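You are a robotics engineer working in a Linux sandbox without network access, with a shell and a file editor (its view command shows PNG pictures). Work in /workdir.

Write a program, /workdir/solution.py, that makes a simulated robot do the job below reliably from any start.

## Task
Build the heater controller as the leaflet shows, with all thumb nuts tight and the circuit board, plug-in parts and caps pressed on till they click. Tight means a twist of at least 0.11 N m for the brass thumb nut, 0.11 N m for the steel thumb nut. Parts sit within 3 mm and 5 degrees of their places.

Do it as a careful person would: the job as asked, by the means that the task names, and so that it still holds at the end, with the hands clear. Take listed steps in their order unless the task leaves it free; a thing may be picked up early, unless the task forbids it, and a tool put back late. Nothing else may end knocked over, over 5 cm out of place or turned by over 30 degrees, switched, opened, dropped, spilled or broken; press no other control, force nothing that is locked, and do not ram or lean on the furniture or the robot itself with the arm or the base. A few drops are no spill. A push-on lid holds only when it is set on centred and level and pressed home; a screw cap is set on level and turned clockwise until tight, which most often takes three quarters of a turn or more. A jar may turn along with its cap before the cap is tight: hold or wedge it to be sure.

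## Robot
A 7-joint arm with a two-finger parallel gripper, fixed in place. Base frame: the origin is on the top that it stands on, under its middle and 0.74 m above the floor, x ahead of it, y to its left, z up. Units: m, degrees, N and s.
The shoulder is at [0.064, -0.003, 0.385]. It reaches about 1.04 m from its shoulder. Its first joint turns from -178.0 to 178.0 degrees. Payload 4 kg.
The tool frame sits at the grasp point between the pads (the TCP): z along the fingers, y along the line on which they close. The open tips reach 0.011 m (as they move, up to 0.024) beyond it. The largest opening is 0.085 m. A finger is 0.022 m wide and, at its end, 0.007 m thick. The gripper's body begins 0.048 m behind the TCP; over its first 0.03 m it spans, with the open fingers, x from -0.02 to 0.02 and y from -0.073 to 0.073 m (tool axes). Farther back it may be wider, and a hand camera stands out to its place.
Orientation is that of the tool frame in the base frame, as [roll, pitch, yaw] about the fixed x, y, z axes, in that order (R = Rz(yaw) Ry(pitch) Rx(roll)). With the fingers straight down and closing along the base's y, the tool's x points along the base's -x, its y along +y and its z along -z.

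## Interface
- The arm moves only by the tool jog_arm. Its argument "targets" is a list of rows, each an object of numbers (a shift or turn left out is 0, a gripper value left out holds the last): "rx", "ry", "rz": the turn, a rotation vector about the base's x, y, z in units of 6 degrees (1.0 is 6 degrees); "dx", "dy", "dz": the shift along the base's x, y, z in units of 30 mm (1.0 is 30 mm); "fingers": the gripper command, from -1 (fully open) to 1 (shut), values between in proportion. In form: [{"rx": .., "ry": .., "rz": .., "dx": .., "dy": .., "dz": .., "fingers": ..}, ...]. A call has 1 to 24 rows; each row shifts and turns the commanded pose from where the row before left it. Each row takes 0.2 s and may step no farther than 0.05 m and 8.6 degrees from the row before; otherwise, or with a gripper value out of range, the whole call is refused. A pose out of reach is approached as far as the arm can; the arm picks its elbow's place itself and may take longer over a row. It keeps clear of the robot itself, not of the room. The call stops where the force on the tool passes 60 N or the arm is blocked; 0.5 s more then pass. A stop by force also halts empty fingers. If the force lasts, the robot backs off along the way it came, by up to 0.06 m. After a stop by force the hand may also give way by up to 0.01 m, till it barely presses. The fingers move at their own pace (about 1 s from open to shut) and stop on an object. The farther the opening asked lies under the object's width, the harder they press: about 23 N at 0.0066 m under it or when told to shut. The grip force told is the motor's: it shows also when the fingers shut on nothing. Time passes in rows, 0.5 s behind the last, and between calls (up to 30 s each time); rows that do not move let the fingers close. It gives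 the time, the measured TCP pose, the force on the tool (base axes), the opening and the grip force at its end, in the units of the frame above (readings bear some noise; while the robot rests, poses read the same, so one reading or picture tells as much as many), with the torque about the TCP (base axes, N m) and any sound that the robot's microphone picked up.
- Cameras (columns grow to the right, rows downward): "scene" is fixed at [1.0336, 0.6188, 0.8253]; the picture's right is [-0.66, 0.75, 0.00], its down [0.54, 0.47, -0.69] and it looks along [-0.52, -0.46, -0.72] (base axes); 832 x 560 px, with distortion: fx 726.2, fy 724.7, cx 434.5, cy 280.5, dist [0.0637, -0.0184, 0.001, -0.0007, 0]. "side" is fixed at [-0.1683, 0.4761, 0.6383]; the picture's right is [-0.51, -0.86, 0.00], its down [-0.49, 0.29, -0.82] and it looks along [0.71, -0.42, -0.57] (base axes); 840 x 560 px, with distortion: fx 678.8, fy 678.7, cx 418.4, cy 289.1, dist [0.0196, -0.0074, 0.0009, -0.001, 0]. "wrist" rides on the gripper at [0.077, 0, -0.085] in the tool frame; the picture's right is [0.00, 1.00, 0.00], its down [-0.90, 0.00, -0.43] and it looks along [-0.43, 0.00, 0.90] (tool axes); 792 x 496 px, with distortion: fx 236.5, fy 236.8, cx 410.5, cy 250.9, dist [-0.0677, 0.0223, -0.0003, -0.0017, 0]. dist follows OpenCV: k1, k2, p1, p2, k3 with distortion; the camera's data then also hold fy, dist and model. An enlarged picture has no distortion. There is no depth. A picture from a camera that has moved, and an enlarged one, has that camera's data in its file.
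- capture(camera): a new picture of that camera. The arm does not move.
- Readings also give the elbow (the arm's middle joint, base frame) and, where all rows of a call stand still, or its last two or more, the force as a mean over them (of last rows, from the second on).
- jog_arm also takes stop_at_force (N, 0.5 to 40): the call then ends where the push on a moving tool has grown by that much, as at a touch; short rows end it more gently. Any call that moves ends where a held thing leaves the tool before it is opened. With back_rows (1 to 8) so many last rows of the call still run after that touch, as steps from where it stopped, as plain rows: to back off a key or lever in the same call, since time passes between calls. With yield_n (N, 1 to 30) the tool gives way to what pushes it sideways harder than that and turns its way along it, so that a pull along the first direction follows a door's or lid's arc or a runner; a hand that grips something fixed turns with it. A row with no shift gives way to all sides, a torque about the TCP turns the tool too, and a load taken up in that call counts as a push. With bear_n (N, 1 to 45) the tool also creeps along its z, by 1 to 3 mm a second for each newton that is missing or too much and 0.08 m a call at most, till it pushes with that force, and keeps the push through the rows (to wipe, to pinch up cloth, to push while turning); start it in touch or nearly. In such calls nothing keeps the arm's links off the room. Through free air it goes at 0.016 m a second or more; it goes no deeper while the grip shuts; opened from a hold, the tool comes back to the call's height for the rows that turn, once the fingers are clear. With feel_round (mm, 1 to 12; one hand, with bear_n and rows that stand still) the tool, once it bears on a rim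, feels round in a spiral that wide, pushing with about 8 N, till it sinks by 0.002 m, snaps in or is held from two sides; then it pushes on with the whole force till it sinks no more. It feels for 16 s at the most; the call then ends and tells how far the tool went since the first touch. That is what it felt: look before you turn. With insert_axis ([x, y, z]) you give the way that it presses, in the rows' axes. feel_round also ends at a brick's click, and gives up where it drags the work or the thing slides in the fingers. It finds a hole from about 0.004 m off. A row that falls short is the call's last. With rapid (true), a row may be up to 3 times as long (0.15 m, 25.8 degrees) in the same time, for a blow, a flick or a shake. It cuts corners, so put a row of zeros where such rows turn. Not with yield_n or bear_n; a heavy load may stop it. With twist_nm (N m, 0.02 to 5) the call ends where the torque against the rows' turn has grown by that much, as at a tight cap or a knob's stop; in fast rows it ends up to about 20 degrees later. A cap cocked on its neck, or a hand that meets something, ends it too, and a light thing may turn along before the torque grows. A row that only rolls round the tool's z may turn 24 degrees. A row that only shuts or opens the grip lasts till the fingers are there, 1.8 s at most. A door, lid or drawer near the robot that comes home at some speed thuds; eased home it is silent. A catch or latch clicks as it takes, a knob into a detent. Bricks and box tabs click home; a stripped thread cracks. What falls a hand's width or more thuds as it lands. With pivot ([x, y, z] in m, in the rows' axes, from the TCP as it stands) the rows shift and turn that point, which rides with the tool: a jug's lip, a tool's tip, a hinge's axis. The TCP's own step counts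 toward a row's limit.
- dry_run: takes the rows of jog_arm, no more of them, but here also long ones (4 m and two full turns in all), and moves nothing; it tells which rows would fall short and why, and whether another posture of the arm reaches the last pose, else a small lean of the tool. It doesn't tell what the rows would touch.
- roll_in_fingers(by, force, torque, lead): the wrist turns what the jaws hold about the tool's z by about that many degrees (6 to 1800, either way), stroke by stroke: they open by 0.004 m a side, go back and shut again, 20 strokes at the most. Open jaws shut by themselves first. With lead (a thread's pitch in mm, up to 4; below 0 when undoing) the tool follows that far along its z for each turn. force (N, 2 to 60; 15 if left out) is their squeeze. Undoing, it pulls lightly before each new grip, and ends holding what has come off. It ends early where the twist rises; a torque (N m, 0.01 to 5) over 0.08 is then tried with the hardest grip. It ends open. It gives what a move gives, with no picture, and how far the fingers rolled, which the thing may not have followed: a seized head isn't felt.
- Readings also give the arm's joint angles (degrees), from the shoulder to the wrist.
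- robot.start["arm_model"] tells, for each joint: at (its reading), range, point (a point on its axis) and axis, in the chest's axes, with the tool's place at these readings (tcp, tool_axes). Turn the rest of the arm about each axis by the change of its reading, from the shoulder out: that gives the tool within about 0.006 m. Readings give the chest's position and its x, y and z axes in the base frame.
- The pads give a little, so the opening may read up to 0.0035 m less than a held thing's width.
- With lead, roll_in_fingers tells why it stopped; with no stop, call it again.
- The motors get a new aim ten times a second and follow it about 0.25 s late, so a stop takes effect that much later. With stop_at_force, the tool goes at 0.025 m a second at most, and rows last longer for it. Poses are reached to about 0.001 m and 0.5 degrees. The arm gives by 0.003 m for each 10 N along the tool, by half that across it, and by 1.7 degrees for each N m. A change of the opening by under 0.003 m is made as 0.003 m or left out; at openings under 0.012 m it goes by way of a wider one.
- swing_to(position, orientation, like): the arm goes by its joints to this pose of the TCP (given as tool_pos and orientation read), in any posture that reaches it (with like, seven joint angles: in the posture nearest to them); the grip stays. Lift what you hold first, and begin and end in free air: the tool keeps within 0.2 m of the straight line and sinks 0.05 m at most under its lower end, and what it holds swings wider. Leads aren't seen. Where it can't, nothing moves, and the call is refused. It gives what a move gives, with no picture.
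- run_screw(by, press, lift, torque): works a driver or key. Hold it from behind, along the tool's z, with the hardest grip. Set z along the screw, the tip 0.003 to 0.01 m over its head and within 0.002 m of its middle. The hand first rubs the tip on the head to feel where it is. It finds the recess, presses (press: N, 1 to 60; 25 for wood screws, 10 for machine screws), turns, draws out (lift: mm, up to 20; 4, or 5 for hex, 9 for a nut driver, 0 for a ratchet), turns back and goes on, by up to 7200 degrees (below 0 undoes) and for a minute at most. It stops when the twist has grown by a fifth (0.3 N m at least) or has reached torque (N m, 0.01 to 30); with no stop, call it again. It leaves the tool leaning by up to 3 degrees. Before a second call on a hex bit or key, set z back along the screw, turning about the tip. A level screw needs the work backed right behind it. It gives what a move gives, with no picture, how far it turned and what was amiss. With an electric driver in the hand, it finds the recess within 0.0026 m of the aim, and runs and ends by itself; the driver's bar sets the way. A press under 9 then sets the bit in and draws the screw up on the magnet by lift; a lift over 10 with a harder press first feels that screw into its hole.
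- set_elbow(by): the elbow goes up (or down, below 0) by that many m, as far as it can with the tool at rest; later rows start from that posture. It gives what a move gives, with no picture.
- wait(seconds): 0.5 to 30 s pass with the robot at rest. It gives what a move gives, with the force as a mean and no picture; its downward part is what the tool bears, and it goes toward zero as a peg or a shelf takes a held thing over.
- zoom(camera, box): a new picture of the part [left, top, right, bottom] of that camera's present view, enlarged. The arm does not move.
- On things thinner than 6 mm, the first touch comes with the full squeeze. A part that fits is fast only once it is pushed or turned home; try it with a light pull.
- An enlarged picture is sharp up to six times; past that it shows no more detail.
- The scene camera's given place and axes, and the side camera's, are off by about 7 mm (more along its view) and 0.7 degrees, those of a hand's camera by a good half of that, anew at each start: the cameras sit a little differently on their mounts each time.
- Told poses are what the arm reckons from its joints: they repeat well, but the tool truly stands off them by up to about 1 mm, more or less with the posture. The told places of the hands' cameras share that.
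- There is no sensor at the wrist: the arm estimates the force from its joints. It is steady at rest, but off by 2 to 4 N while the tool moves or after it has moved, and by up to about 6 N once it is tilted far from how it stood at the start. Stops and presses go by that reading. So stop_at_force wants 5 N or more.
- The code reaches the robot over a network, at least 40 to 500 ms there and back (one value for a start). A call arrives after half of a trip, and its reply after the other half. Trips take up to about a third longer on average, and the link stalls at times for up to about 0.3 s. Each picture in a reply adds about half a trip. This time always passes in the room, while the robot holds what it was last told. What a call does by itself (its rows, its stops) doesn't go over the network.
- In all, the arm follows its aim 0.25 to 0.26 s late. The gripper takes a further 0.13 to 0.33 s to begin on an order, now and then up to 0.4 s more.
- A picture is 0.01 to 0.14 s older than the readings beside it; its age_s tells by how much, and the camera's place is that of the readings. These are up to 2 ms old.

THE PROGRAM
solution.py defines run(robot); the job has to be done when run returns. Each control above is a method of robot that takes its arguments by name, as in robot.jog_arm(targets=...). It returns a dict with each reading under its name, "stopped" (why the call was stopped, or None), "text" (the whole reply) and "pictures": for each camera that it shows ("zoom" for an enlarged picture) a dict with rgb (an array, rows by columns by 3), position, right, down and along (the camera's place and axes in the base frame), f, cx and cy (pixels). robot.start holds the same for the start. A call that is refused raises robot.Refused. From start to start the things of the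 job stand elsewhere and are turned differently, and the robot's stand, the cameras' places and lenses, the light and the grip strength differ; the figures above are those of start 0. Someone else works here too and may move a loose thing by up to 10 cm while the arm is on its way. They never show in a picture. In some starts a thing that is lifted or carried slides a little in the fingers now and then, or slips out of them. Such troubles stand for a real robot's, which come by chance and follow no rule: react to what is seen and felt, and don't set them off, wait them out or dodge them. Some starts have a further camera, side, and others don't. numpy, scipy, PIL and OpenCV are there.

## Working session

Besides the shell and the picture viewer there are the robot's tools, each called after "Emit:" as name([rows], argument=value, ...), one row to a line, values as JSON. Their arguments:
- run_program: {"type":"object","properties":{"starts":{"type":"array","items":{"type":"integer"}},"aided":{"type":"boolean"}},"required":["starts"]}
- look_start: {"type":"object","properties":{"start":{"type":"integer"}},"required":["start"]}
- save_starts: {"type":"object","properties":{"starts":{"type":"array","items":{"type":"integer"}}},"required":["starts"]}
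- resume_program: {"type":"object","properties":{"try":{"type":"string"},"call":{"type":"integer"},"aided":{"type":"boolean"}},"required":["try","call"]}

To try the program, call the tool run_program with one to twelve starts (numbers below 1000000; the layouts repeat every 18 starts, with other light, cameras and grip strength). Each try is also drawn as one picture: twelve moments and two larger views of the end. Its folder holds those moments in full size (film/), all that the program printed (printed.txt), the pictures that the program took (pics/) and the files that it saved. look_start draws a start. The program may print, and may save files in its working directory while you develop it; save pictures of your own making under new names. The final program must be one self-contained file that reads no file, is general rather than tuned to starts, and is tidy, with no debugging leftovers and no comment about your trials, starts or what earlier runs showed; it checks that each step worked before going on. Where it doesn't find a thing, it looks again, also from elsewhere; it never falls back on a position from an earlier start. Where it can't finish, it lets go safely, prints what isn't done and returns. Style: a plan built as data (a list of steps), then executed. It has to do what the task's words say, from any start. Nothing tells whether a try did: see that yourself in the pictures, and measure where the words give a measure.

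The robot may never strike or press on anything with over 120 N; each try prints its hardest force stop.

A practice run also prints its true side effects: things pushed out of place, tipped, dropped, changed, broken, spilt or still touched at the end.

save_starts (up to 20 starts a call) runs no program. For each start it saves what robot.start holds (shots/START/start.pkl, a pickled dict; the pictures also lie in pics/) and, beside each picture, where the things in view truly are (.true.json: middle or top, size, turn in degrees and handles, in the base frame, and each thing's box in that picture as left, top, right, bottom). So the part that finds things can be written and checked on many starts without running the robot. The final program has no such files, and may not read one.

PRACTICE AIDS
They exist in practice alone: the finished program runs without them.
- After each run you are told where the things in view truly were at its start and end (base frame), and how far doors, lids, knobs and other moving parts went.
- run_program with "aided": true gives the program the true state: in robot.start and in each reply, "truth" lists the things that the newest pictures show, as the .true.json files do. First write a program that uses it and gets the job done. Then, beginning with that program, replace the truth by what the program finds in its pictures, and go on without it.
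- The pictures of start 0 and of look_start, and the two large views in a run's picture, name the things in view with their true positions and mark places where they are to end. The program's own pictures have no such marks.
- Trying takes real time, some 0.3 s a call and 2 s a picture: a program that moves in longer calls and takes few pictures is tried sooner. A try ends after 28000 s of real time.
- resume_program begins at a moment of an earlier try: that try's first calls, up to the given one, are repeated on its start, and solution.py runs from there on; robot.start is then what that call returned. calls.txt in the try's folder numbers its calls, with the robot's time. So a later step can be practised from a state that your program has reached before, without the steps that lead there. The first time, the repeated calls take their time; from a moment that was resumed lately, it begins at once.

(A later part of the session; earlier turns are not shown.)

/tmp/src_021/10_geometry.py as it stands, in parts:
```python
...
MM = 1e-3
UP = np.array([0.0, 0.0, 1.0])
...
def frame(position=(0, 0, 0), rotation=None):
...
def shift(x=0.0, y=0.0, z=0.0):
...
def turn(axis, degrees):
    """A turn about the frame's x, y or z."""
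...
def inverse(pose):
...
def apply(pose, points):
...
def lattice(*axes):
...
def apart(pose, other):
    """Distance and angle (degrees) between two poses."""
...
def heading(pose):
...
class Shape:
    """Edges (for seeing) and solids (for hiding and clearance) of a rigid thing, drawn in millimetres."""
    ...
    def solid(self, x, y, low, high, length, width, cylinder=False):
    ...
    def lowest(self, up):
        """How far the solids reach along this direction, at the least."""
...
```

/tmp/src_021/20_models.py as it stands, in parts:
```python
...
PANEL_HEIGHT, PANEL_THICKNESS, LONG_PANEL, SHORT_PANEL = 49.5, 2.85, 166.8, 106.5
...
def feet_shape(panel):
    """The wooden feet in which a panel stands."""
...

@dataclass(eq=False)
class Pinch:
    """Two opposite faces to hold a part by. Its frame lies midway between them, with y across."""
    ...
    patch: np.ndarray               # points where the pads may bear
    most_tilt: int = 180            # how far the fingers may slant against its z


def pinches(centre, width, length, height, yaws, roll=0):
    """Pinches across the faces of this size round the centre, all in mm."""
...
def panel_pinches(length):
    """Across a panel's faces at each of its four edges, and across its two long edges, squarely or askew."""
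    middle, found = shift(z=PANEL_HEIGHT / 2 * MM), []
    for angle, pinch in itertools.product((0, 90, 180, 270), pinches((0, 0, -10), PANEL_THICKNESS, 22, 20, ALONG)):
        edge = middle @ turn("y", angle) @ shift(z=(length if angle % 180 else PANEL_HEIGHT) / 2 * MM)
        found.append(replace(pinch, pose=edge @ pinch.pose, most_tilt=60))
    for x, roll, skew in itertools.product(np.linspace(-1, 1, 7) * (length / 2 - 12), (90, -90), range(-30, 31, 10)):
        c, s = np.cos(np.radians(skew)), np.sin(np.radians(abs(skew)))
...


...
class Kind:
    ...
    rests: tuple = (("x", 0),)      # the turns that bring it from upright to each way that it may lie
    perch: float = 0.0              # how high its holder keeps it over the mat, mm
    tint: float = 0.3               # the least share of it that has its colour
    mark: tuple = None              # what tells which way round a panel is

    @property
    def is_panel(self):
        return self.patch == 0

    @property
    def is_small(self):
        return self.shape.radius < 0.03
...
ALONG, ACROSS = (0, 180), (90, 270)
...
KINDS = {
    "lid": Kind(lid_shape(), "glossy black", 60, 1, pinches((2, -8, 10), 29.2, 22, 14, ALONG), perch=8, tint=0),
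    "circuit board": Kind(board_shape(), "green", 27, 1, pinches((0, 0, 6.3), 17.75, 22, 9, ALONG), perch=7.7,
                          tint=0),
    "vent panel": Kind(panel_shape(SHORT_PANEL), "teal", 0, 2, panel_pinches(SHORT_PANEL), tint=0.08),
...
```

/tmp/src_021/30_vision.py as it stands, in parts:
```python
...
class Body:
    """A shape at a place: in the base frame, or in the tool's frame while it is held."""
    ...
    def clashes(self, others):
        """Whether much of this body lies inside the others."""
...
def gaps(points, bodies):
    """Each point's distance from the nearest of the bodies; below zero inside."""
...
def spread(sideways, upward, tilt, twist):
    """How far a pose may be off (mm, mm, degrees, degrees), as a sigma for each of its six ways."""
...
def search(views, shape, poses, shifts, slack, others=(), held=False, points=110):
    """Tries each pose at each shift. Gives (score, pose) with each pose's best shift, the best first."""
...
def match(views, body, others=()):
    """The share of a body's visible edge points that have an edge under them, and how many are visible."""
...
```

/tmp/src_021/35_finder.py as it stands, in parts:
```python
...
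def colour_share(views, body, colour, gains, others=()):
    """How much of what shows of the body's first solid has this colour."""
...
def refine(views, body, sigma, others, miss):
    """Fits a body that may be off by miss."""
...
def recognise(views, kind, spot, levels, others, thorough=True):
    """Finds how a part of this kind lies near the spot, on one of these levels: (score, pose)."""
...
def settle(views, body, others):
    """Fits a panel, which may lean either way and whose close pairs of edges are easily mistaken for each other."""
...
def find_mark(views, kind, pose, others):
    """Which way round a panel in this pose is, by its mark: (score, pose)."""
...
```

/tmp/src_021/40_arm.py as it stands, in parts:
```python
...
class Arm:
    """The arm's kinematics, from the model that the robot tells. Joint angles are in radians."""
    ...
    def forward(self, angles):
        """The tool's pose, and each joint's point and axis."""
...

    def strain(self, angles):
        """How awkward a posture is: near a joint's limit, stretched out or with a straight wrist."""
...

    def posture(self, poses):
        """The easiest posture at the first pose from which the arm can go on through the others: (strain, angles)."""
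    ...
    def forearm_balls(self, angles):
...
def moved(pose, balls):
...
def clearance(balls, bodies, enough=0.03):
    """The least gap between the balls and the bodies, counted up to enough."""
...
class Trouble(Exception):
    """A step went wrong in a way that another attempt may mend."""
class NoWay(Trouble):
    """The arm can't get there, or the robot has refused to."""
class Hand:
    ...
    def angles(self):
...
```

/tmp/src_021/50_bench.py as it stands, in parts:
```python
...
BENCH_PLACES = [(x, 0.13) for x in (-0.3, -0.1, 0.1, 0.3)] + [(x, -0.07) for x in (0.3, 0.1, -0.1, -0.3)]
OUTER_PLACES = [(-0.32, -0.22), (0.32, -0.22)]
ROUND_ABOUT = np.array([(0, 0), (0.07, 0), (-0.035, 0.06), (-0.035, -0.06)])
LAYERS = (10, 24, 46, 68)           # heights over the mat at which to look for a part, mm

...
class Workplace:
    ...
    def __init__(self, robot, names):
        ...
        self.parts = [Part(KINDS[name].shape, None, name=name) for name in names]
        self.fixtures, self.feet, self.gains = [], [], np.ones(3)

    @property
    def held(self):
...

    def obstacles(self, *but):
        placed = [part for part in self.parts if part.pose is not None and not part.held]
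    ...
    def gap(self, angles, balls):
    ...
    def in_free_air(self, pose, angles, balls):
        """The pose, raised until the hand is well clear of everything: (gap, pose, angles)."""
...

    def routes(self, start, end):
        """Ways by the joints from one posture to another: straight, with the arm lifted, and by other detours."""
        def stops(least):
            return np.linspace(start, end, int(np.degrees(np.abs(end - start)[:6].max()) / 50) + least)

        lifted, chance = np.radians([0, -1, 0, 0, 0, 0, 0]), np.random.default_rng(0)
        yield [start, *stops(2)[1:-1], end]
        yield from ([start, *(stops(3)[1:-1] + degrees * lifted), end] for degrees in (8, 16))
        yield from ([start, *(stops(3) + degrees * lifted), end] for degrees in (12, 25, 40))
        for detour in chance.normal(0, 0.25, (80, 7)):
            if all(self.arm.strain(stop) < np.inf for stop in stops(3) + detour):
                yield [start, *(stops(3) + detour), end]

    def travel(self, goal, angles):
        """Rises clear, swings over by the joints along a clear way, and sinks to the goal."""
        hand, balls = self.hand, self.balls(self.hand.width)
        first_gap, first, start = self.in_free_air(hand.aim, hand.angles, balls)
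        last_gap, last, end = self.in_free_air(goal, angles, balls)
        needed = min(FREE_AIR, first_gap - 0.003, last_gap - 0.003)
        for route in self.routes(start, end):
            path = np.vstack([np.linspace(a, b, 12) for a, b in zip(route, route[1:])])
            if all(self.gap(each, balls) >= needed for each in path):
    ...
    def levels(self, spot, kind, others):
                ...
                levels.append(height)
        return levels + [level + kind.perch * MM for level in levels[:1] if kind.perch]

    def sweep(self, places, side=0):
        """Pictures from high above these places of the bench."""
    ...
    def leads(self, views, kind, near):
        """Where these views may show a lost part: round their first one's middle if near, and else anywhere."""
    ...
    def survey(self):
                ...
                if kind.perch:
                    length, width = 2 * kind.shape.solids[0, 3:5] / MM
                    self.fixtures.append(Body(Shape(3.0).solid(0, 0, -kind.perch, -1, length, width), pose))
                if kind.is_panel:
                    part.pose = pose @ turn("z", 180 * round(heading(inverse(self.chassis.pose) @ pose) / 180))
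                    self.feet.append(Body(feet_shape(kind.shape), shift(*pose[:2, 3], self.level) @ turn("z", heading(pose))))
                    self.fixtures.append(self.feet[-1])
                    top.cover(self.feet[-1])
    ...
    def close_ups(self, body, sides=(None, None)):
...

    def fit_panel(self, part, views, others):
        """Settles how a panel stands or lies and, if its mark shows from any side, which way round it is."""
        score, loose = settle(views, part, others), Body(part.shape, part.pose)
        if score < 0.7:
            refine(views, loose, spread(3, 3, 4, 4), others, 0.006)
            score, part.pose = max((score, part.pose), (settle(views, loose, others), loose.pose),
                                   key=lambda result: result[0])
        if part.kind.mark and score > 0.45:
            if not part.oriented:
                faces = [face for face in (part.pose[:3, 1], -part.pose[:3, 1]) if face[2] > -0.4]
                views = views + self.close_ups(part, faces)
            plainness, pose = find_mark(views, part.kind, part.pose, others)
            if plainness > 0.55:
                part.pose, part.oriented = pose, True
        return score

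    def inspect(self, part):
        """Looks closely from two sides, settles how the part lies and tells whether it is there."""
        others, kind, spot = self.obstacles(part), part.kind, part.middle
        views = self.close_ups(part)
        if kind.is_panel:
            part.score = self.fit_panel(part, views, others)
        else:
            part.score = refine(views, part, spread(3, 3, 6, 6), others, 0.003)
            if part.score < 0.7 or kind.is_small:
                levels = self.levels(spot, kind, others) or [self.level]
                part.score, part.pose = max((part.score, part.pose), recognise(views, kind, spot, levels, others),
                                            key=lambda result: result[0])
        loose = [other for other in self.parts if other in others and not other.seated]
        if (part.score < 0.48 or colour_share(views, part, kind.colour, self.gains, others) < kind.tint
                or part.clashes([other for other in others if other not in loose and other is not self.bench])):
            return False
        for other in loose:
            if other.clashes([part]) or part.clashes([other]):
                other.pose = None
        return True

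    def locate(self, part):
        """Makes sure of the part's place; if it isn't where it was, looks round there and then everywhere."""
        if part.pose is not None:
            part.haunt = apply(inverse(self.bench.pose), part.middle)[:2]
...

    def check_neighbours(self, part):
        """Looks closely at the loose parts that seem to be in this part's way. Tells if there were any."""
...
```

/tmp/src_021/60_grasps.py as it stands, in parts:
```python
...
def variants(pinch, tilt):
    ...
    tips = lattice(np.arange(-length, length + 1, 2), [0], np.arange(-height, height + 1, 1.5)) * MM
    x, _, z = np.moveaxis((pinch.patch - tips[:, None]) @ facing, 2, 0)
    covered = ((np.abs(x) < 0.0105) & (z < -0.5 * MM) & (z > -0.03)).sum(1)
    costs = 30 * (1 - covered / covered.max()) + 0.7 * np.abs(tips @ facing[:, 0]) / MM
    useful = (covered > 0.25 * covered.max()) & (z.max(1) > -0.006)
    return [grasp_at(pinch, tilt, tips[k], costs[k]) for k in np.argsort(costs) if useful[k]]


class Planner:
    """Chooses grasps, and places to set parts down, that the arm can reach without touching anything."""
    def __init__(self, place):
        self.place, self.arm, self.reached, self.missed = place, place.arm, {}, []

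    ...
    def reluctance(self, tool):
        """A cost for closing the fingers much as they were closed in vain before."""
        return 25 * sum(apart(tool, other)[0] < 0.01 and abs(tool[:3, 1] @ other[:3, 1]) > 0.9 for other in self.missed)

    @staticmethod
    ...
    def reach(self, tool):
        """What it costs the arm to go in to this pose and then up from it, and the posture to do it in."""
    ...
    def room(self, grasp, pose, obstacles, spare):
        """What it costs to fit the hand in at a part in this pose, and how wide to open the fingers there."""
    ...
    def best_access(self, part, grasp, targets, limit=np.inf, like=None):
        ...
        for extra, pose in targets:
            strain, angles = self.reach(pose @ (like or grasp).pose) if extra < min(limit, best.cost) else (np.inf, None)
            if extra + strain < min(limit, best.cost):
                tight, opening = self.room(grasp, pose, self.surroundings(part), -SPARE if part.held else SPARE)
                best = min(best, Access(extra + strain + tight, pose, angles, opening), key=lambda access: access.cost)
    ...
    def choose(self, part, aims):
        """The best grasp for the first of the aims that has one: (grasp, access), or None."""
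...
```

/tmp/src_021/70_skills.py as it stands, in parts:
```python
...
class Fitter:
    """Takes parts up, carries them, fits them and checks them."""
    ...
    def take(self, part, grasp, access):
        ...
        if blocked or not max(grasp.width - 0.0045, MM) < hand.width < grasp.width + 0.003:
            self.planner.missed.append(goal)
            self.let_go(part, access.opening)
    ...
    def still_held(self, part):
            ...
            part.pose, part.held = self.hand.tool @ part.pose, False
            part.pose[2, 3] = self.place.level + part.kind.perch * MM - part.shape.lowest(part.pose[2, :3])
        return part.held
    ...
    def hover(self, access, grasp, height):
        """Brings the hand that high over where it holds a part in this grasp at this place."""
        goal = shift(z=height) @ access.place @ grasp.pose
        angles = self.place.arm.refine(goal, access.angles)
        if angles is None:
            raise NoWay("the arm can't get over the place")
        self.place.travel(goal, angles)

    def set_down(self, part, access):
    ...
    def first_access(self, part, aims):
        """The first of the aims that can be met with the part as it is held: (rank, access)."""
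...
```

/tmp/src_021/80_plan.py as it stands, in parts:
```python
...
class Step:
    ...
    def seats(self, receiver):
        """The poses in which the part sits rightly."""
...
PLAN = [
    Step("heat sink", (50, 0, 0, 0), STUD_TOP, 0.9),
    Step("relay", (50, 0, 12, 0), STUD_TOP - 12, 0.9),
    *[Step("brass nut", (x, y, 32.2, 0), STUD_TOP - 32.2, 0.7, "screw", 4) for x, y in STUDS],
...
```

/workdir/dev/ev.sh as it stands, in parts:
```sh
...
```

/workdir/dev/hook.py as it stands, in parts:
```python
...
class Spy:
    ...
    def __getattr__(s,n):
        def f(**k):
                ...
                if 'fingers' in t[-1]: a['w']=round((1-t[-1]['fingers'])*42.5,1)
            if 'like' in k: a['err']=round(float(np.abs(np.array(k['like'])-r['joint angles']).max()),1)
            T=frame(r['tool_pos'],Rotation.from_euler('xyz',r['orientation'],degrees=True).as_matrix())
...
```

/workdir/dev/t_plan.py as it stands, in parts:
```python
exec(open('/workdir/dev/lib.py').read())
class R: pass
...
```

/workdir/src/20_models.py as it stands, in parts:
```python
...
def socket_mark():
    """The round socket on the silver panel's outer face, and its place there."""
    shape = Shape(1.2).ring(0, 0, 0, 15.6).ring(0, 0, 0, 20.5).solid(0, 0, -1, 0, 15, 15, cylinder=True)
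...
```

```bash
cd /workdir; cat > dev/t_route.py <<'E'
exec(open('/workdir/dev/lib.py').read())
CASES={'0':('021_start0',633,'[-163.3 11.3 -1.1 | 75.3 -2.6 13.0]'),'3':('021_start3',604,'[-101.5 28.5 35.5 | 124.9 -8.3 2.1]'),'8':('021_start8',611,'[-99.8 30.7 35.5 | 125.6 -8.8 -0.8]')}
def setjoints(w,q,width):
    h=w.hand; h.reply=dict(h.reply,**{'joint angles':np.degrees(q).tolist(),'width':width,'stopped':None}); h.tool=h.aim=w.arm.forward(q)[0]
for key in sys.argv[1:]:
    run,call,p=CASES[key]; w=world(run,call); f=Fitter(w); B=w.bench.pose
    part=[x for x in w.parts if x.name=='silver panel'][0]; step=[s for s in PLAN if s.part==part.name][0]
    part.pose=B@unfmt(p); part.oriented=False
    fn=f'/tmp/route{key}.pkl'
    t=time.time()
    aims=f.planner.aims(part,step,step.seats(w.chassis))
    if os.path.exists(fn): grasp,access,stands=pickle.load(open(fn,'rb')); aims[1]=(aims[1][0],lambda g:stands)
    else:
        grasp,access=f.planner.choose(part,aims); pickle.dump((grasp,access,aims[1][1](None)),open(fn,'wb'))
    print(key,'grasp',fmt(grasp.pose),time.time()-t)
    tool=access.place@grasp.pose; q=w.arm.refine(tool,access.angles)
    part.pose,part.held=inverse(grasp.pose),True; f.grasp=grasp; f.origin=access
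    up=shift(z=B[2,3]+0.085-apply(tool,part.corners)[:,2].min())@tool; q=w.arm.refine(up,q); setjoints(w,q,grasp.width)
    rank,acc=f.first_access(part,aims)
    goal=shift(z=0.04)@acc.place@grasp.pose; e=w.arm.refine(goal,acc.angles)
    print(' rank',rank,fmt(inverse(B)@acc.place),'tool',fmt(inverse(B)@goal)); print(' from',np.degrees(q).round(),'to',np.degrees(e).round())
    balls=w.balls(grasp.width)
    a=w.in_free_air(w.hand.aim,q,balls); b=w.in_free_air(goal,e,balls); print(' gaps',a[0],b[0],(b[1]-goal)[2,3])
    for k,route in enumerate(w.routes(a[2],b[2])):
        path=np.vstack([np.linspace(x,y,12) for x,y in zip(route,route[1:])]); g=[w.gap(x,balls) for x in path]
        if k<7:
            i=int(np.argmin(g)); T=w.arm.forward(path[i])[0]
            who=min(w.obstacles(),key=lambda o:clearance(np.vstack([moved(T,balls),w.arm.forearm_balls(path[i])]),[o]))
            print('  ',k,len(route),round(min(g)*1e3,1),i,len(path),getattr(who,'name',None) or w.fixtures.index(who),fmt(inverse(B)@T))
    print(' routes',k+1)
E
export OMP_NUM_THREADS=1 OPENBLAS_NUM_THREADS=1; (python3 dev/t_route.py 0 8 > /tmp/a.txt 2>&1 &  python3 dev/t_route.py 3 > /tmp/b.txt 2>&1; wait); cat /tmp/a.txt /tmp/b.txt
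```

```text
0 grasp [49.4 14.2 24.8 | 90.0 0.0 -5.0] 15.989175081253052
 rank 1 [-335.7 -42.7 77.3 | 156.5 -90.0 23.4] tool [-310.9 -56.9 166.7 | -179.6 -85.0 89.6]
 from [-10.  41. -30. 123.  59.  40. -55.] to [-83.  74. -20. 108. -11.  81. 161.]
 gaps 0.03 0.02602506494382576 0.0
   0 3 -48.1 16 24 3 [-345.9 -66.7 112.2 | -123.0 -20.7 54.7]
   1 4 -42.9 27 36 3 [-335.5 -77.9 136.3 | -127.1 -33.3 54.7]
   2 4 -18.9 27 36 3 [-326.0 -98.6 150.9 | -132.9 -30.3 57.8]
   3 6 -18.7 39 60 3 [-325.4 -99.8 151.9 | -133.3 -30.1 58.0]
   4 6 5.4 55 60 black panel [-307.1 -87.3 182.7 | 175.5 -75.9 94.4]
   5 6 9.5 57 60 black panel [-307.8 -81.4 179.1 | 175.9 -77.7 94.0]
   6 6 -49.6 50 60 3 [-116.8 -109.8 102.2 | 152.7 -45.3 115.9]
 routes 62
8 grasp [-23.8 18.8 24.8 | 90.0 0.0 0.0] 16.16132688522339
 rank 1 [-286.0 -42.8 77.2 | 26.6 90.0 -153.3] tool [-310.8 -61.6 141.0 | 116.6 90.0 -153.3]
 from [-27.  41.  -2. 129. -65.  38.  90.] to [-67.  78.  -1. 111. -24.  81.   2.]
 gaps 0.03 0.0260247784908579 0.0
   0 2 -42.6 5 12 3 [-191.0 -27.2 111.8 | -128.2 31.5 -24.0]
   1 3 -43.8 14 24 3 [-200.3 -56.9 134.3 | -129.3 39.6 -30.2]
   2 3 -47.9 15 24 3 [-198.4 -75.8 151.0 | -131.4 39.7 -33.4]
   3 5 -47.7 27 48 3 [-197.5 -76.9 152.2 | -131.6 39.3 -33.5]
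   4 5 -22.2 28 48 3 [-183.0 -115.8 198.6 | -136.7 31.8 -38.4]
   5 5 -5.9 31 48 3 [-202.0 -160.8 252.1 | -144.3 31.8 -49.1]
   6 5 -44.1 21 48 3 [-170.4 -51.4 118.0 | -126.9 15.4 -21.9]
 routes 71
3 grasp [-23.8 18.8 24.8 | 90.0 0.0 0.0] 18.369070291519165
 rank 1 [-285.7 -42.8 77.1 | -96.9 90.0 83.0] tool [-310.5 -61.5 140.8 | -6.9 90.0 83.0]
 from [-25.  41.  -1. 127. -61.  40.  87.] to [-67.  78.  -1. 110. -24.  81.   2.]
 gaps 0.03 0.026026017957659898 0.0
   0 2 -45.6 5 12 3 [-197.7 -31.4 109.7 | -129.1 32.2 -22.5]
   1 3 -46.4 14 24 3 [-206.4 -60.3 132.6 | -130.3 40.2 -29.4]
   2 3 -48.1 15 24 3 [-204.0 -79.0 149.6 | -132.5 40.3 -32.8]
   3 5 -48.5 27 48 3 [-203.1 -80.0 150.8 | -132.7 39.9 -32.9]
   4 5 -24.4 28 48 3 [-188.0 -118.6 197.6 | -137.9 32.3 -38.1]
   5 5 -6.0 33 48 3 [-232.9 -170.8 247.6 | -149.6 41.3 -57.0]
   6 5 -45.9 21 48 3 [-177.3 -53.6 117.5 | -127.4 16.4 -20.0]
 routes 74
```

```bash
cd /workdir; python3 - <<'E'
import re
p='src/50_bench.py'; s=open(p).read()
old=s[s.index('    def routes(self'):s.index('    def travel(self')]
new='''    def routes(self, start, end):
        """Ways by the joints from one posture to another: straight, with the arm lifted, and by other detours."""
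        def stops(least):
            return np.linspace(start, end, int(np.degrees(np.abs(end - start)[:6].max()) / 50) + least)

        arm, lifted, chance = self.arm, np.radians([0, -1, 0, 0, 0, 0, 0]), np.random.default_rng(0)
        yield [start, *stops(2)[1:-1], end]
        yield from ([start, *(stops(3)[1:-1] + degrees * lifted), end] for degrees in (8, 16))
        yield from ([start, *(stops(3) + degrees * lifted), end] for degrees in (12, 25, 40))
        tools = [arm.forward(stop)[0] for stop in stops(4)]
        line = np.linspace(tools[0][:3, 3], tools[-1][:3, 3], len(tools))
        for offset in [0.04 * UP, 0.1 * UP, 0.18 * UP, *chance.normal(0.13 * UP, 0.07, (60, 3))]:
            way = [arm.refine(frame(point + offset, tool[:3, :3]), stop)
                   for point, tool, stop in zip(line, tools, stops(4))]
            if all(stop is not None and arm.within_limits(stop) for stop in way):
                yield [start, *way, end]
        for detour in chance.normal(0, 0.25, (60, 7)):
            if all(map(arm.within_limits, stops(3) + detour)):
                yield [start, *(stops(3) + detour), end]

'''
s=s.replace(old,new); open(p,'w').write(s)
p='src/40_arm.py'; s=open(p).read()
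old=s[s.index('    def strain(self'):s.index('    def posture(self')]
new='''    def room(self, angles):
        """How many degrees each joint is from its limit."""
        return np.degrees(np.minimum(angles - self.limits[:, 0], self.limits[:, 1] - angles))

    def within_limits(self, angles):
        return self.room(angles).min() > 3 and np.degrees(angles[3]) > 16

    def strain(self, angles):
        """How awkward a posture is: near a joint's limit, stretched out or with a straight wrist."""
        elbow, roll, wrist = np.degrees(np.abs(angles[3:6]))
        if not self.within_limits(angles) or wrist < 6:
            return np.inf
        return np.sum(np.maximum(20 - self.room(angles), 0)) + max(35 - elbow, 0) + 2 * max(20 - wrist, 0) + 0.1 * roll

'''
s=s.replace(old,new); open(p,'w').write(s)
E
sed -i 's/if k<7:/if 5<k<12:/' dev/t_route.py; export OMP_NUM_THREADS=1 OPENBLAS_NUM_THREADS=1; (python3 dev/t_route.py 0 8 > /tmp/a.txt 2>&1 &  python3 dev/t_route.py 3 > /tmp/b.txt 2>&1; wait); cat /tmp/a.txt /tmp/b.txt; python3 -c "
exec(open('/workdir/dev/lib.py').read()); print(np.degrees(Arm(start(0)).limits))"
```

```text
0 grasp [49.4 14.2 24.8 | 90.0 0.0 -5.0] 0.04037666320800781
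 rank 1 [-335.7 -42.7 77.3 | 156.5 -90.0 23.4] tool [-310.9 -56.9 166.7 | -179.6 -85.0 89.6]
 from [-10.  41. -30. 123.  59.  40. -55.] to [-83.  74. -20. 108. -11.  81. 161.]
 gaps 0.03 0.02602506494382576 0.0
   6 7 -32.9 52 72 3 [-284.1 -49.6 195.7 | -120.7 -53.7 46.7]
   7 7 2.6 54 72 3 [-293.4 -52.1 257.5 | -122.6 -63.4 44.9]
   8 7 26.0 71 72 9 [-310.9 -56.9 166.7 | -179.6 -85.0 89.6]
   9 7 26.0 71 72 9 [-310.9 -56.9 166.7 | -179.6 -85.0 89.6]
   10 7 26.0 71 72 9 [-310.9 -56.9 166.7 | -179.6 -85.0 89.6]
   11 7 -32.5 59 72 3 [-219.5 9.3 247.4 | -179.6 -85.0 89.6]
 routes 104
8 grasp [-23.8 18.8 24.8 | 90.0 0.0 0.0] 0.03944277763366699
 rank 1 [-286.0 -42.8 77.2 | 26.6 90.0 -153.3] tool [-310.8 -61.6 141.0 | 116.6 90.0 -153.3]
 from [-27.  41.  -2. 129. -65.  38.  90.] to [-67.  78.  -1. 111. -24.  81.   2.]
 gaps 0.03 0.0260247784908579 0.0
   6 6 -21.4 31 60 3 [-225.1 -33.8 171.1 | -126.9 41.1 -26.8]
   7 6 0.4 41 60 3 [-276.6 -50.6 236.5 | -125.3 70.5 -33.3]
   8 6 26.0 59 60 9 [-310.7 -61.6 141.0 | 115.3 90.0 -154.7]
   9 6 19.9 43 60 3 [-279.7 -63.4 311.5 | -126.2 77.1 -35.0]
   10 6 -9.5 41 60 3 [-269.7 -87.6 291.4 | -125.4 70.5 -33.4]
   11 6 -51.0 45 60 3 [-208.7 8.5 218.7 | -126.9 83.6 -36.4]
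 routes 107
3 grasp [-23.8 18.8 24.8 | 90.0 0.0 0.0] 0.04090142250061035
 rank 1 [-285.7 -42.8 77.1 | -96.9 90.0 83.0] tool [-310.5 -61.5 140.8 | -6.9 90.0 83.0]
 from [-25.  41.  -1. 127. -61.  40.  87.] to [-67.  78.  -1. 110. -24.  81.   2.]
 gaps 0.03 0.026024719564854717 0.0
   6 6 -25.4 32 60 3 [-231.4 -37.3 171.4 | -127.4 44.8 -26.7]
   7 6 -1.1 41 60 3 [-276.8 -51.6 235.9 | -126.2 70.7 -33.4]
   8 6 26.0 59 60 9 [-310.5 -61.5 140.9 | -8.8 90.0 81.1]
   9 6 18.7 43 60 3 [-279.8 -64.2 310.9 | -127.1 77.3 -35.4]
   10 6 -10.7 41 60 3 [-270.0 -88.7 290.8 | -126.3 70.8 -33.5]
   11 6 -51.9 45 60 3 [-208.5 7.6 218.3 | -127.7 83.7 -36.9]
 routes 109
[[-175.  175.]
 [-126.  126.]
 [-175.  175.]
 [   2.  145.]
 [-175.  175.]
 [-117.  117.]
 [-175.  175.]]
```

```bash
cd /workdir; dev/ev.sh 021_start3 980 1200 150 | grep -v -E "see_held|best_grasp" | head -50; grep -E "REFUSED" runs/021_start3/log.txt | head -3 | cut -c1-420; grep -c REFUSED runs/021_start*/log.txt
```

```text
980 check 5s True 0.8 [90.0 0.1 0.5 | -0.4 0.1 -90.0]
980 @@ DONE [90.3 -0.2 0.5 | -0.4 0.2 -90.1] 65s
986 inspect 5s True 0.8 [-253.8 12.7 -6.0 | -0.3 -0.0 0.1] lean 0 or True
992 take 4s 
1020 align 26s seat [-89.3 0.5 0.3 | -0.0 0.0 89.9] tool_z_at_seat 62.1
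1032 align 11s seat [-89.1 0.4 0.3 | -0.0 0.0 89.9] tool_z_at_seat 61.6
1044 align 10s seat [-89.0 0.4 0.3 | -0.0 0.0 89.9] tool_z_at_seat 61.6
1071 align 27s seat [-89.2 0.3 0.5 | -0.0 0.0 89.9] tool_z_at_seat 61.3
1074 @@ TROUBLE the vent panel does not go in
1102 align 29s seat [-89.2 0.4 0.4 | -0.0 0.0 89.9] tool_z_at_seat 60.7
1114 align 10s seat [-89.2 0.3 0.3 | -0.0 0.0 89.9] tool_z_at_seat 59.1
1126 align 9s seat [-89.2 0.1 0.2 | -0.0 0.0 89.9] tool_z_at_seat 58.2
1143 align 17s seat [-89.2 -0.3 0.2 | -0.0 0.0 90.0] tool_z_at_seat 57.8
1146 @@ TROUBLE the vent panel does not go in
1160 set_down RAISED NoWay the arm can't reach its goal
1160 on_end 101s 134 134 134 134 134 134 134 134 134 134 134 134 134 134 134 134 135 135 135 135 136 136 136 136 140 140 140 140
1173 set_down RAISED NoWay the arm can't reach its goal
1173 @@ TROUBLE the arm can't reach its goal
1174 on_end 93s 134 134 134 134 134 134 134 134 134 134 134 134 134 134 134 134 135 135 135 135 136 136 136 136 140 140 140 140
1188 set_down RAISED NoWay the arm can't reach its goal
1188 @@ TROUBLE the arm can't reach its goal
#1149 swing_to REFUSED it found no way there; nothing moved {'position': [0.2680979237384133, 0.052637818043564995, 0.1096717748535542], 'orientation': [179.6072708196906, -1.3837939565699764, 0.13266623200707447], 'like': [14.816361012269786, 34.417202979153124, -0.054474603801424264, 151.06765059394675, -6.499114514246637, -6.768030289971808, -8.26812947583388]}
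#1151 swing_to REFUSED it found no way there; nothing moved {'position': [0.2680979237384133, 0.052637818043564995, 0.1096717748535542], 'orientation': [179.6072708196906, -1.3837939565699764, 0.13266623200707447], 'like': [14.816361012269786, 34.417202979153124, -0.05447460380142585, 151.06765059394675, -6.499114514246638, -6.768030289971808, -8.268129475833877]}
#1152 swing_to REFUSED it found no way there; nothing moved {'position': [0.2826600227728657, 0.060371549227913934, 0.1101436870269174], 'orientation': [-179.24244510945132, -0.9150324547151687, 9.160479958761112], 'like': [12.458180506134893, 34.05860148957656, -1.9272373019007127, 147.7838252969734, -8.19955725712332, -2.834015144985904, 3.315935262083062]}
runs/021_start0/log.txt:1
runs/021_start1/log.txt:0
runs/021_start2/log.txt:1
runs/021_start3/log.txt:97
runs/021_start4/log.txt:0
runs/021_start5/log.txt:3
runs/021_start6/log.txt:1
runs/021_start7/log.txt:18
runs/021_start8/log.txt:0
runs/021_start9/log.txt:0
```

```bash
cd /workdir; cat dev/t_ghost.py; cat dev/t_fallen.py | head -40; cat dev/t_replan.py; ls /tmp/fallen*.pkl | wc -l
```

```text
import sys; sys.path.insert(0,'/workdir/dev')
from lib import *
import re
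for run in sys.argv[1:]:
    L=open(f'runs/{run}/log.txt').read().split('\n'); R=runviews('runs/'+run); n=0; z=[]; seen=[]
    for l in L:
        if m:=re.match(r'#### STATE (\d+)',l): st=int(m.group(1)); z=[]
        if m:=re.match(r'#(\d+) ',l): n=int(m.group(1))
        if re.match(r'#\d+ zoom wrist',l): z.append(n)
        if re.match(r'== (sifted|set_down|take|on_end|see_held|drag|check)',l): z=[]
        if m:=re.match(r'== inspect (\w+ panel) \d+s (\w+) ([\d.]+) (\[.*?\]) lean (\d+)',l):
            ks,z=z[:2],[]
            if float(m.group(3))<0.42 or len(ks)<2: continue
            w=world(run,st); part=[p for p in w.parts if p.name==m.group(1) and not p.seated][0]; pose=w.bench.pose@unfmt(m.group(4))
            if any(apart(pose,q)[0]<0.004 for q in seen): continue
            seen.append(pose); part.pose=pose; views=[loadview(R[k]) for k in ks]; others=w.obstacles(part)
            b=border_shape(part.shape); sides=[]
            for i in range(4):
                sh=Shape(1); x,y,h=part.shape.corners.max(0)/MM
                sh=panel_shape(2*x); e=sh.edges; dx=np.abs(e[:,3])>0.9; dz=np.abs(e[:,5])>0.9
                sel=[dx&(e[:,2]<0.01),dx&(e[:,2]>0.03),dz&(e[:,0]<0),dz&(e[:,0]>0)][i]; sh.edges=e[sel]
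                s,c=match(views,Body(sh,pose),others); sides.append(f'{s*(c+8)/max(c,1):.2f}/{c}')
            pen=gaps(apply(pose,lattice(np.linspace(-x,x,21),[0],np.linspace(0,h,7))*MM),[o for o in others if o in w.fixtures or o.seated])
            print(run[9:],n,m.group(1)[:5],m.group(2)[0],m.group(3),fmt(unfmt(m.group(4))),' '.join(sides),'pen %.1f %.2f'%(pen.min()*1e3,np.mean(pen<-0.001)),flush=True)
import sys; sys.path.insert(0,'/workdir/dev')
from lib import *
import re
cases=[]
for s in (0,1,9,10,12,16):
    d=f'018_start{s}'; log=open('runs/'+d+'/log.txt').read()
    for m in list(re.finditer(r'#### STATE (\d+) dropped (.*)',log))[:2]: cases.append((d,int(m.group(1)),m.group(2),None))
cases+=[('020_start23',None,'vent panel',[856,861,859]),('017_start8',None,'black panel',[742,745,747])]
sel=[int(a) for a in sys.argv[2:]]; out=[]
for i in sel:
    d,c,name,ks=cases[i]; R=runviews('runs/'+d)
    if c is None: c=max(int(f[-8:-4]) for f in glob.glob(f'runs/{d}/s*.pkl') if int(f[-8:-4])<ks[0])
    w=world(d,c); ks=sorted(j for j in R if j>c)[:2] if ks is None else [min(R,key=lambda j:abs(j-k)) for k in ks]
    views=[loadview(R[k]) for k in ks]; part=[p for p in w.parts if p.name==name and not p.seated][0]
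    spot=views[0].at_height(views[0].size/2,w.level); t=time.time(); part.pose=None
    r=find_fallen(views,part.kind,spot,0.11,w.obstacles()); sf=w.sifted(views,part.kind,r)
    print(i,d,name,f'{time.time()-t:.0f}s',' '.join(f'{a:.2f}/{np.linalg.norm(apply(p,part.shape.middle)-apply(r[0][1],part.shape.middle))*1e3:.0f}'+('*' if any(p is q for q in sf) else '') for a,p in r[:8]),flush=True)
    best=sf[0] if sf else r[0][1]; print('    ',fmt(inverse(w.bench.pose)@best), 'mark %.2f'%find_mark(views,part.kind,best,w.obstacles())[0] if part.kind.mark else '')
    pickle.dump((d,c,name,best),open(f'/tmp/fallen{i}.pkl','wb'))
    out+=[cv2.resize(overlay(v,[Body(part.shape,best)],w.obstacles()),(380,238),interpolation=cv2.INTER_AREA) for v in views[:2]]
while len(out)%4: out.append(out[0]*0)
cv2.imwrite(sys.argv[1],np.vstack([np.hstack(out[i:i+4]) for i in range(0,len(out),4)]))
import sys; sys.path.insert(0,'/workdir/dev')
from lib import *
for i in sys.argv[1:]:
    d,c,name,pose=pickle.load(open(f'/tmp/fallen{i}.pkl','rb')); w=world(d,c)
    k=[j for j,p in enumerate(w.parts) if p.name==name and not p.seated][0]; part,step=w.parts[k],PLAN[k]; part.pose=pose; part.held=False
    for p in w.parts[:9]:
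        if not p.seated: p.pose=None
    part.oriented=not part.kind.mark or int(i) in (3,5,10,13)
    pl=Planner(w); t=time.time(); seats=step.seats(w.chassis); aims=pl.aims(part,step,seats); ch=pl.choose(part,aims)
    B=inverse(w.bench.pose); msg=f'{i} {d} {name} or={part.oriented} lean {lean(pose):.0f} {time.time()-t:.0f}s '
    if not ch:
        try: tool,_,pull=pl.way_out(part); msg+=f'NONE; way out {fmt(B@tool)} {np.round(pull@w.bench.pose[:3,:3]*1e3)}'
        except Trouble as e: msg+='NONE; no way out'
        print(msg, 'stands',[round(c) for c,_ in aims[1][1](None)],flush=True); continue
    g,a=ch; part.pose,part.held=inverse(g.pose),True
    f=Fitter(w); f.planner=pl; f.grasp=g; f.origin=a; rank,acc=f.first_access(part,aims)
    print(msg+f'w {g.width*1e3:.0f} cost {a.cost:.0f} tool {fmt(B@a.place@g.pose)} -> rank {rank} cost {acc.cost:.0f} place {fmt(B@acc.place)} tool {fmt(B@acc.place@g.pose)}','stands',[round(c) for c,_ in aims[1][1](None)][:6] if rank else '',flush=True)
14
```

```bash
cd /workdir; dev/ev.sh 021_start7 1125 2235 140 | grep -v -E "see_held|best_grasp|align" | head -70
```

```text
1128 @@ TROUBLE the vent panel does not go in
1241 @@ TROUBLE the vent panel does not go in
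1265 set_down 20s [-254.8 10.3 -6.0 | -4.5 -0.0 0.0]
1270 inspect 4s False 0.2 [-252.3 10.8 7.1 | -3.0 0.4 0.0] lean 3 or True
1279 sifted  0s 
1279 sifted  0s [-249.9 5.8 4.9 | -0.8 12.5 174.3] [-242.9 18.7 20.0 | 3.4 -25.2 4.1] [-279.1 12.6 62.3 | 162.8 -24.3 -2.4]
1284 inspect 8s True 0.8 [-249.5 5.6 4.9 | -0.5 12.6 174.3] lean 13 or True
1291 take 4s 
1398 @@ TROUBLE the vent panel does not go in
1480 @@ TROUBLE the vent panel does not go in
1494 set_down RAISED NoWay the arm can't reach its goal
1604 @@ TROUBLE the vent panel does not go in
1701 @@ TROUBLE the vent panel does not go in
1718 set_down RAISED NoWay the arm can't reach its goal
1796 @@ TROUBLE the vent panel does not go in
1797 on_end 74s 126 126 126 126 126 126 126 126 127 127 127 127 128 128 128 128 129 129 129 129 132 132 132 132 136 136 136 136 137 137 137 
1805 set_down 19s [-334.9 -44.3 47.3 | -8.1 -89.9 -171.7]
1811 inspect 5s True 0.7 [-337.5 -41.3 51.2 | -11.8 -89.5 -166.6] lean 90 or True
1842 take 5s 
1956 @@ TROUBLE the vent panel does not go in
1987 set_down 28s [-339.5 -41.6 51.3 | -11.5 -89.3 -167.0]
1993 inspect 5s True 0.7 [-338.8 -40.0 61.3 | -112.6 -89.8 -65.9] lean 90 or True
2026 take 6s 
2120 @@ TROUBLE the vent panel does not go in
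2206 @@ TROUBLE the vent panel does not go in
2232 set_down 29s [-337.9 -40.3 61.3 | 116.5 -89.9 64.6]
2232 @@ FAILED [-337.7 -40.8 81.3 | 81.8 -89.6 99.1] 1431s
```

```bash
cd /workdir; python3 - <<'E'
def sub(p,old,new,n=1):
    s=open(p).read(); assert s.count(old)>=1,(p,old); assert n==0 or s.count(old)==n,(p,old,s.count(old)); open(p,'w').write(s.replace(old,new))
M='src/20_models.py'
sub(M,'''@dataclass(eq=False)
class Pinch:''','''def perch_shape(height, x, length):
    """The two wooden bars on which a flat part lies, in that part's frame."""
    return Shape(3.0).solid(-x, 0, -height, 0, 8, length).solid(x, 0, -height, 0, 8, length)


@dataclass(eq=False)
class Pinch:''')
sub(M,'''    most_tilt: int = 180            # how far the fingers may slant against its z
''','''    most_tilt: int = 180            # how far the fingers may slant against its z
    bumps: np.ndarray = None        # points that the pads must keep off
''')
sub(M,'''    middle, found = shift(z=PANEL_HEIGHT / 2 * MM), []
''','''    middle, found = shift(z=PANEL_HEIGHT / 2 * MM), []
    marks = lattice(np.r_[-61:-30:3, 31:62:3], [0], np.arange(-10.5, 11, 3)) * MM
''')
sub(M,'''        found.append(replace(pinch, pose=edge @ pinch.pose, most_tilt=60))
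''','''        bumps = apply(inverse(edge @ pinch.pose) @ middle, marks) if length == LONG_PANEL else None
        found.append(replace(pinch, pose=edge @ pinch.pose, most_tilt=60, bumps=bumps))
''')
sub(M,'''    perch: float = 0.0              # how high its holder keeps it over the mat, mm
''','''    perch: Shape = None             # what keeps it off the mat at first
''')
sub(M,'''    @property
    def is_small(self):''','''    @property
    def perch_height(self):
        return -self.perch.lowest(UP) if self.perch else 0.0

    @property
    def is_small(self):''')
sub(M,'''pinches((2, -8, 10), 29.2, 22, 14, ALONG), perch=8, tint=0),''','''pinches((2, -8, 10), 29.2, 22, 14, ALONG),
                perch=perch_shape(8, 65, 100), tint=0),''')
sub(M,'''ALONG), perch=7.7,
                          tint=0),''','''ALONG),
                          perch=perch_shape(7.7, 25, 40), tint=0),''')
G='src/60_grasps.py'
sub(G,'''    x, _, z = np.moveaxis((pinch.patch - tips[:, None]) @ facing, 2, 0)
    covered = ((np.abs(x) < 0.0105) & (z < -0.5 * MM) & (z > -0.03)).sum(1)
    costs = 30 * (1 - covered / covered.max()) + 0.7 * np.abs(tips @ facing[:, 0]) / MM
    useful = (covered > 0.25 * covered.max()) & (z.max(1) > -0.006)
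''','''    x, _, z = np.moveaxis((pinch.patch - tips[:, None]) @ facing, 2, 0)
    covered = ((np.abs(x) < 0.0105) & (z < -0.5 * MM) & (z > -0.03)).sum(1)
    costs = 30 * (1 - covered / covered.max()) + 0.7 * np.abs(tips @ facing[:, 0]) / MM
    useful = (covered > 0.25 * covered.max()) & (z.max(1) > -0.006)
    if pinch.bumps is not None:
        x, _, z = np.moveaxis((pinch.bumps - tips[:, None]) @ facing, 2, 0)
        useful &= ~((np.abs(x) < 0.013) & (z < 0.002) & (z > -0.04)).any(1)
''')
sub(G,'''        self.place, self.arm, self.reached, self.missed = place, place.arm, {}, []''','''        self.place, self.arm, self.reached = place, place.arm, {}''')
sub(G,'''        """A cost for closing the fingers much as they were closed in vain before."""
        return 25 * sum(apart(tool, other)[0] < 0.01 and abs(tool[:3, 1] @ other[:3, 1]) > 0.9 for other in self.missed)
''','''        """A cost for bringing the hand much as it was brought in vain before."""
        return 25 * sum(np.linalg.norm(tool[:3, 3] - other[:3, 3]) < 0.01 and abs(tool[:3, 1] @ other[:3, 1]) > 0.9
                        for other in self.place.misses)
''')
sub(G,'''            strain, angles = self.reach(pose @ (like or grasp).pose) if extra < min(limit, best.cost) else (np.inf, None)
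            if extra + strain < min(limit, best.cost):
''','''            tool, extra = pose @ (like or grasp).pose, extra + self.reluctance(pose @ grasp.pose)
            strain, angles = self.reach(tool) if extra < min(limit, best.cost) else (np.inf, None)
            if extra + strain < min(limit, best.cost):
''')
B='src/50_bench.py'
sub(B,'''        self.fixtures, self.feet, self.gains = [], [], np.ones(3)
''','''        self.fixtures, self.feet, self.gains = [], [], np.ones(3)
        self.misses = []            # poses of the hand that were tried in vain
''')
sub(B,'''levels + [level + kind.perch * MM for level in levels[:1] if kind.perch]''','''levels + [level + kind.perch_height for level in levels[:1] if kind.perch]''')
sub(B,'''                    length, width = 2 * kind.shape.solids[0, 3:5] / MM
                    self.fixtures.append(Body(Shape(3.0).solid(0, 0, -kind.perch, -1, length, width), pose))
''','''                    under = shift(*pose[:2, 3], self.level + kind.perch_height) @ turn("z", heading(pose))
                    self.fixtures.append(Body(kind.perch, under))
''')
sub(B,'''                    self.feet.append(Body(feet_shape(kind.shape), shift(*pose[:2, 3], self.level) @ turn("z", heading(pose))))
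''','''                    under = shift(*pose[:2, 3], self.level) @ turn("z", heading(pose))
                    self.feet.append(Body(feet_shape(kind.shape), under))
''')
s=open(B).read()
old=s[s.index('    def fit_panel(self'):s.index('    def check_neighbours(self')]
new='''    def fit_panel(self, part, views, others):
        """Settles how a panel stands or lies and, if its mark shows from any side, which way round it is."""
        score, loose = settle(views, part, others), Body(part.shape, part.pose)
        if score < 0.7:
            refine(views, loose, spread(3, 3, 4, 4), others, 0.006)
            score, part.pose = max((score, part.pose), (settle(views, loose, others), loose.pose),
                                   key=lambda result: result[0])
        sheet = part.shape.middle + lattice(np.linspace(-0.85, 0.85, 19), [0], np.linspace(-1, 1, 7)) * part.shape.half
        sunk = gaps(apply(part.pose, sheet), self.firm).min() < -0.003
        score *= 0 if sunk else min(1.0, 1.6 * match(views, part, others)[1] / (match(views, part)[1] + 1))
        if part.kind.mark and score > 0.45:
            if not part.oriented:
                faces = [face for face in (part.pose[:3, 1], -part.pose[:3, 1]) if face[2] > -0.4]
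                views = views + self.close_ups(part, faces)
            plainness, pose = find_mark(views, part.kind, part.pose, others)
            if plainness > 0.55:
                part.pose, part.oriented = pose, True
        return score

    def inspect(self, part):
        """Looks closely from two sides, settles how the part lies and tells whether it is there."""
        others, kind, spot = self.obstacles(part), part.kind, part.middle
        views = self.close_ups(part)
        if kind.is_panel:
            part.score = self.fit_panel(part, views, others)
        else:
            part.score = refine(views, part, spread(3, 3, 6, 6), others, 0.003)
            if part.score < 0.7 or kind.is_small:
                levels = self.levels(spot, kind, others) or [self.level]
                part.score, part.pose = max((part.score, part.pose), recognise(views, kind, spot, levels, others),
                                            key=lambda result: result[0])
        return (part.score >= SURE_ENOUGH and colour_share(views, part, kind.colour, self.gains, others) >= kind.tint
                and not part.clashes([body for body in self.firm if body is not self.bench]))

    def guesses(self, part):
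        """Gives the part each pose that it may have: its last, those seen round there and then anywhere.

        With each it tells how well a close look must bear it out to end the search.
        """
        if part.pose is not None:
            part.haunt = apply(inverse(self.bench.pose), part.middle)[:2]
            yield SURE_ENOUGH
        rounds = [] if part.haunt is None else [(part.haunt + ROUND_ABOUT, 0, True)]
        for places, side, near in rounds + [(BENCH_PLACES, 0, False), (BENCH_PLACES + OUTER_PLACES, 3, False)]:
            part.pose = None
            views = self.sweep(places, side)
            for part.pose in self.leads(views, part.kind, near) if views else ():
                part.oriented = not part.kind.mark
                yield QUITE_SURE
                part.pose = None

    def locate(self, part):
        """Makes sure of the part's place. A sighting counts the less, the more grips have failed there."""
        sightings = []
        for needed in self.guesses(part):
            with suppress(NoWay):
                if self.inspect(part):
                    failures = sum(gaps(tool[None, :3, 3], [part])[0] < 0.025 for tool in self.misses)
                    sightings.append((part.score - 0.06 * failures, part.pose, part.score, part.oriented))
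                    if sightings[-1][0] >= needed:
                        break
        if not sightings:
            raise Trouble(f"the {part.name} was not found")
        _, part.pose, part.score, part.oriented = max(sightings, key=lambda sighting: sighting[0])
        for other in self.obstacles(part, *self.firm):
            if other.clashes([part]) or part.clashes([other]):
                other.pose = None

'''
s=s.replace(old,new); open(B,'w').write(s)
sub(B,'''LAYERS = (10''','''SURE_ENOUGH, QUITE_SURE = 0.48, 0.65    # shares of a part's edges that show where they should
LAYERS = (10''')
sub(B,'''    def obstacles(self, *but):''','''    @property
    def firm(self):
        """The things whose places are not in doubt."""
        return self.fixtures + [part for part in self.parts if part.seated]

    def obstacles(self, *but):''')
S='src/70_skills.py'
sub(S,'self.planner.missed.append(goal)','place.misses.append(goal)')
sub(S,'self.place.level + part.kind.perch * MM - part','self.place.level + part.kind.perch_height - part')
sub(S,'''        goal = shift(z=height) @ access.place @ grasp.pose
        angles = self.place.arm.refine(goal, access.angles)
        if angles is None:
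            raise NoWay("the arm can't get over the place")
        self.place.travel(goal, angles)
''','''        place, tool = self.place, access.place @ grasp.pose
        goal = shift(z=height) @ tool
        angles = place.arm.refine(goal, access.angles)
        if angles is None or not place.arm.within_limits(angles):
            angles = place.arm.posture([goal, tool])[1]
        try:
            place.travel(goal, angles)
        except NoWay:
            place.misses.append(tool)
            raise
''')
sub(B,'''        hand, balls = self.hand, self.balls(self.hand.width)
        first_gap''','''        if angles is None:
            raise NoWay("the place is out of reach")
        hand, balls = self.hand, self.balls(self.hand.width)
        first_gap''')
E
grep -n "perch" src/*.py | cut -c1-140; grep -n "misses" src/50* src/60* src/70* | cut -c1-140
```

```text
src/20_models.py:153:def perch_shape(height, x, length):
src/20_models.py:205:    perch: Shape = None             # what keeps it off the mat at first
src/20_models.py:214:    def perch_height(self):
src/20_models.py:215:        return -self.perch.lowest(UP) if self.perch else 0.0
src/20_models.py:238:                perch=perch_shape(8, 65, 100), tint=0),
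src/20_models.py:240:                          perch=perch_shape(7.7, 25, 40), tint=0),
src/50_bench.py:231:        return levels + [level + kind.perch_height for level in levels[:1] if kind.perch]
src/50_bench.py:301:                if kind.perch:
src/50_bench.py:302:                    under = shift(*pose[:2, 3], self.level + kind.perch_height) @ turn("z", heading(pose))
src/50_bench.py:303:                    self.fixtures.append(Body(kind.perch, under))
src/70_skills.py:62:            part.pose[2, 3] = self.place.level + part.kind.perch_height - part.shape.lowest(part.pose[2, :3])
src/50_bench.py:42:        self.misses = []            # poses of the hand that were tried in vain
src/50_bench.py:398:                    failures = sum(gaps(tool[None, :3, 3], [part])[0] < 0.025 for tool in self.misses)
src/60_grasps.py:72:                        for other in self.place.misses)
src/70_skills.py:33:            place.misses.append(goal)
src/70_skills.py:100:            place.misses.append(tool)
```

```bash
cd /workdir; python3 - <<'E'
import glob,re
for d in sorted(glob.glob('runs/01[3-7]_*')+glob.glob('runs/02[01]_*')):
    try: L=open(d+'/log.txt').read().split('\n')
    except: continue
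    part=None; pick=None; out=[]; nt=0; t0=0
    for i,l in enumerate(L):
        if m:=re.match(r'#### STATE \d+ begin (.*)',l): part=m.group(1)
        if m:=re.match(r'#(\d+) t=(\d+)/\d+ (\w+) .*-> \[(.*?)\]',l): pos=[float(x) for x in m.group(4).split()]; t=int(m.group(2)); call=m.group(3)
        if l.startswith('== take') and 'RAISED' not in l: pick=pos; t0=t; nt+=1
        if 'left the tool' in l and l.startswith('#') and pick:
            if any('@@ DROP' in x for x in L[max(0,i-4):i]): continue
            out.append(f"{part}:{call[:3]} +{t-t0}s up{pos[2]-pick[2]:.0f} far{((pos[0]-pick[0])**2+(pos[1]-pick[1])**2)**.5:.0f}")
    if nt>10: print(d[5:],nt,'; '.join(out))
E
```

```text
013_start0 11 
013_start1 17 
013_start11 30 
016_start0 27 purple plug:jog +2s up46 far1
016_start11 28 
016_start15 26 
016_start2 40 
016_start3 25 
016_start4 26 
016_start5 25 yellow plug:swi +8s up118 far142; yellow plug:swi +9s up61 far37
016_start6 26 
017_start1 29 
017_start10 34 circuit board:jog +4s up59 far1; lid:jog +2s up30 far1; steel nut:jog +2s up36 far1
017_start12 23 steel nut:swi +8s up96 far31
017_start13 31 
017_start14 38 steel nut:jog +5s up91 far0; steel nut:jog +5s up92 far0
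017_start16 30 
017_start17 27 blue plug:jog +2s up40 far0
017_start7 31 
017_start8 21 blue plug:jog +3s up38 far0; black panel:swi +10s up93 far148
017_start9 29 
020_start20 27 
020_start21 14 relay:swi +12s up176 far107
020_start22 30 yellow plug:jog +3s up49 far1; purple plug:jog +2s up35 far1; vent panel:jog +2s up40 far1
020_start23 21 vent panel:swi +10s up90 far59
020_start24 25 
020_start29 26 orange cap:jog +4s up77 far0
020_start33 29 steel nut:jog +4s up84 far0
021_start0 44 blue plug:jog +2s up37 far0; yellow plug:jog +4s up88 far1; silver panel:jog +2s up32 far0
021_start1 31 
021_start2 32 
021_start3 31 
021_start4 34 
021_start5 34 brass nut:jog +2s up31 far1; yellow plug:jog +4s up68 far1
021_start6 30 
021_start7 32 
021_start8 40 brass nut:swi +13s up90 far133; red plug:jog +19s up18 far93; silver panel:swi +11s up101 far2
021_start9 32 
```

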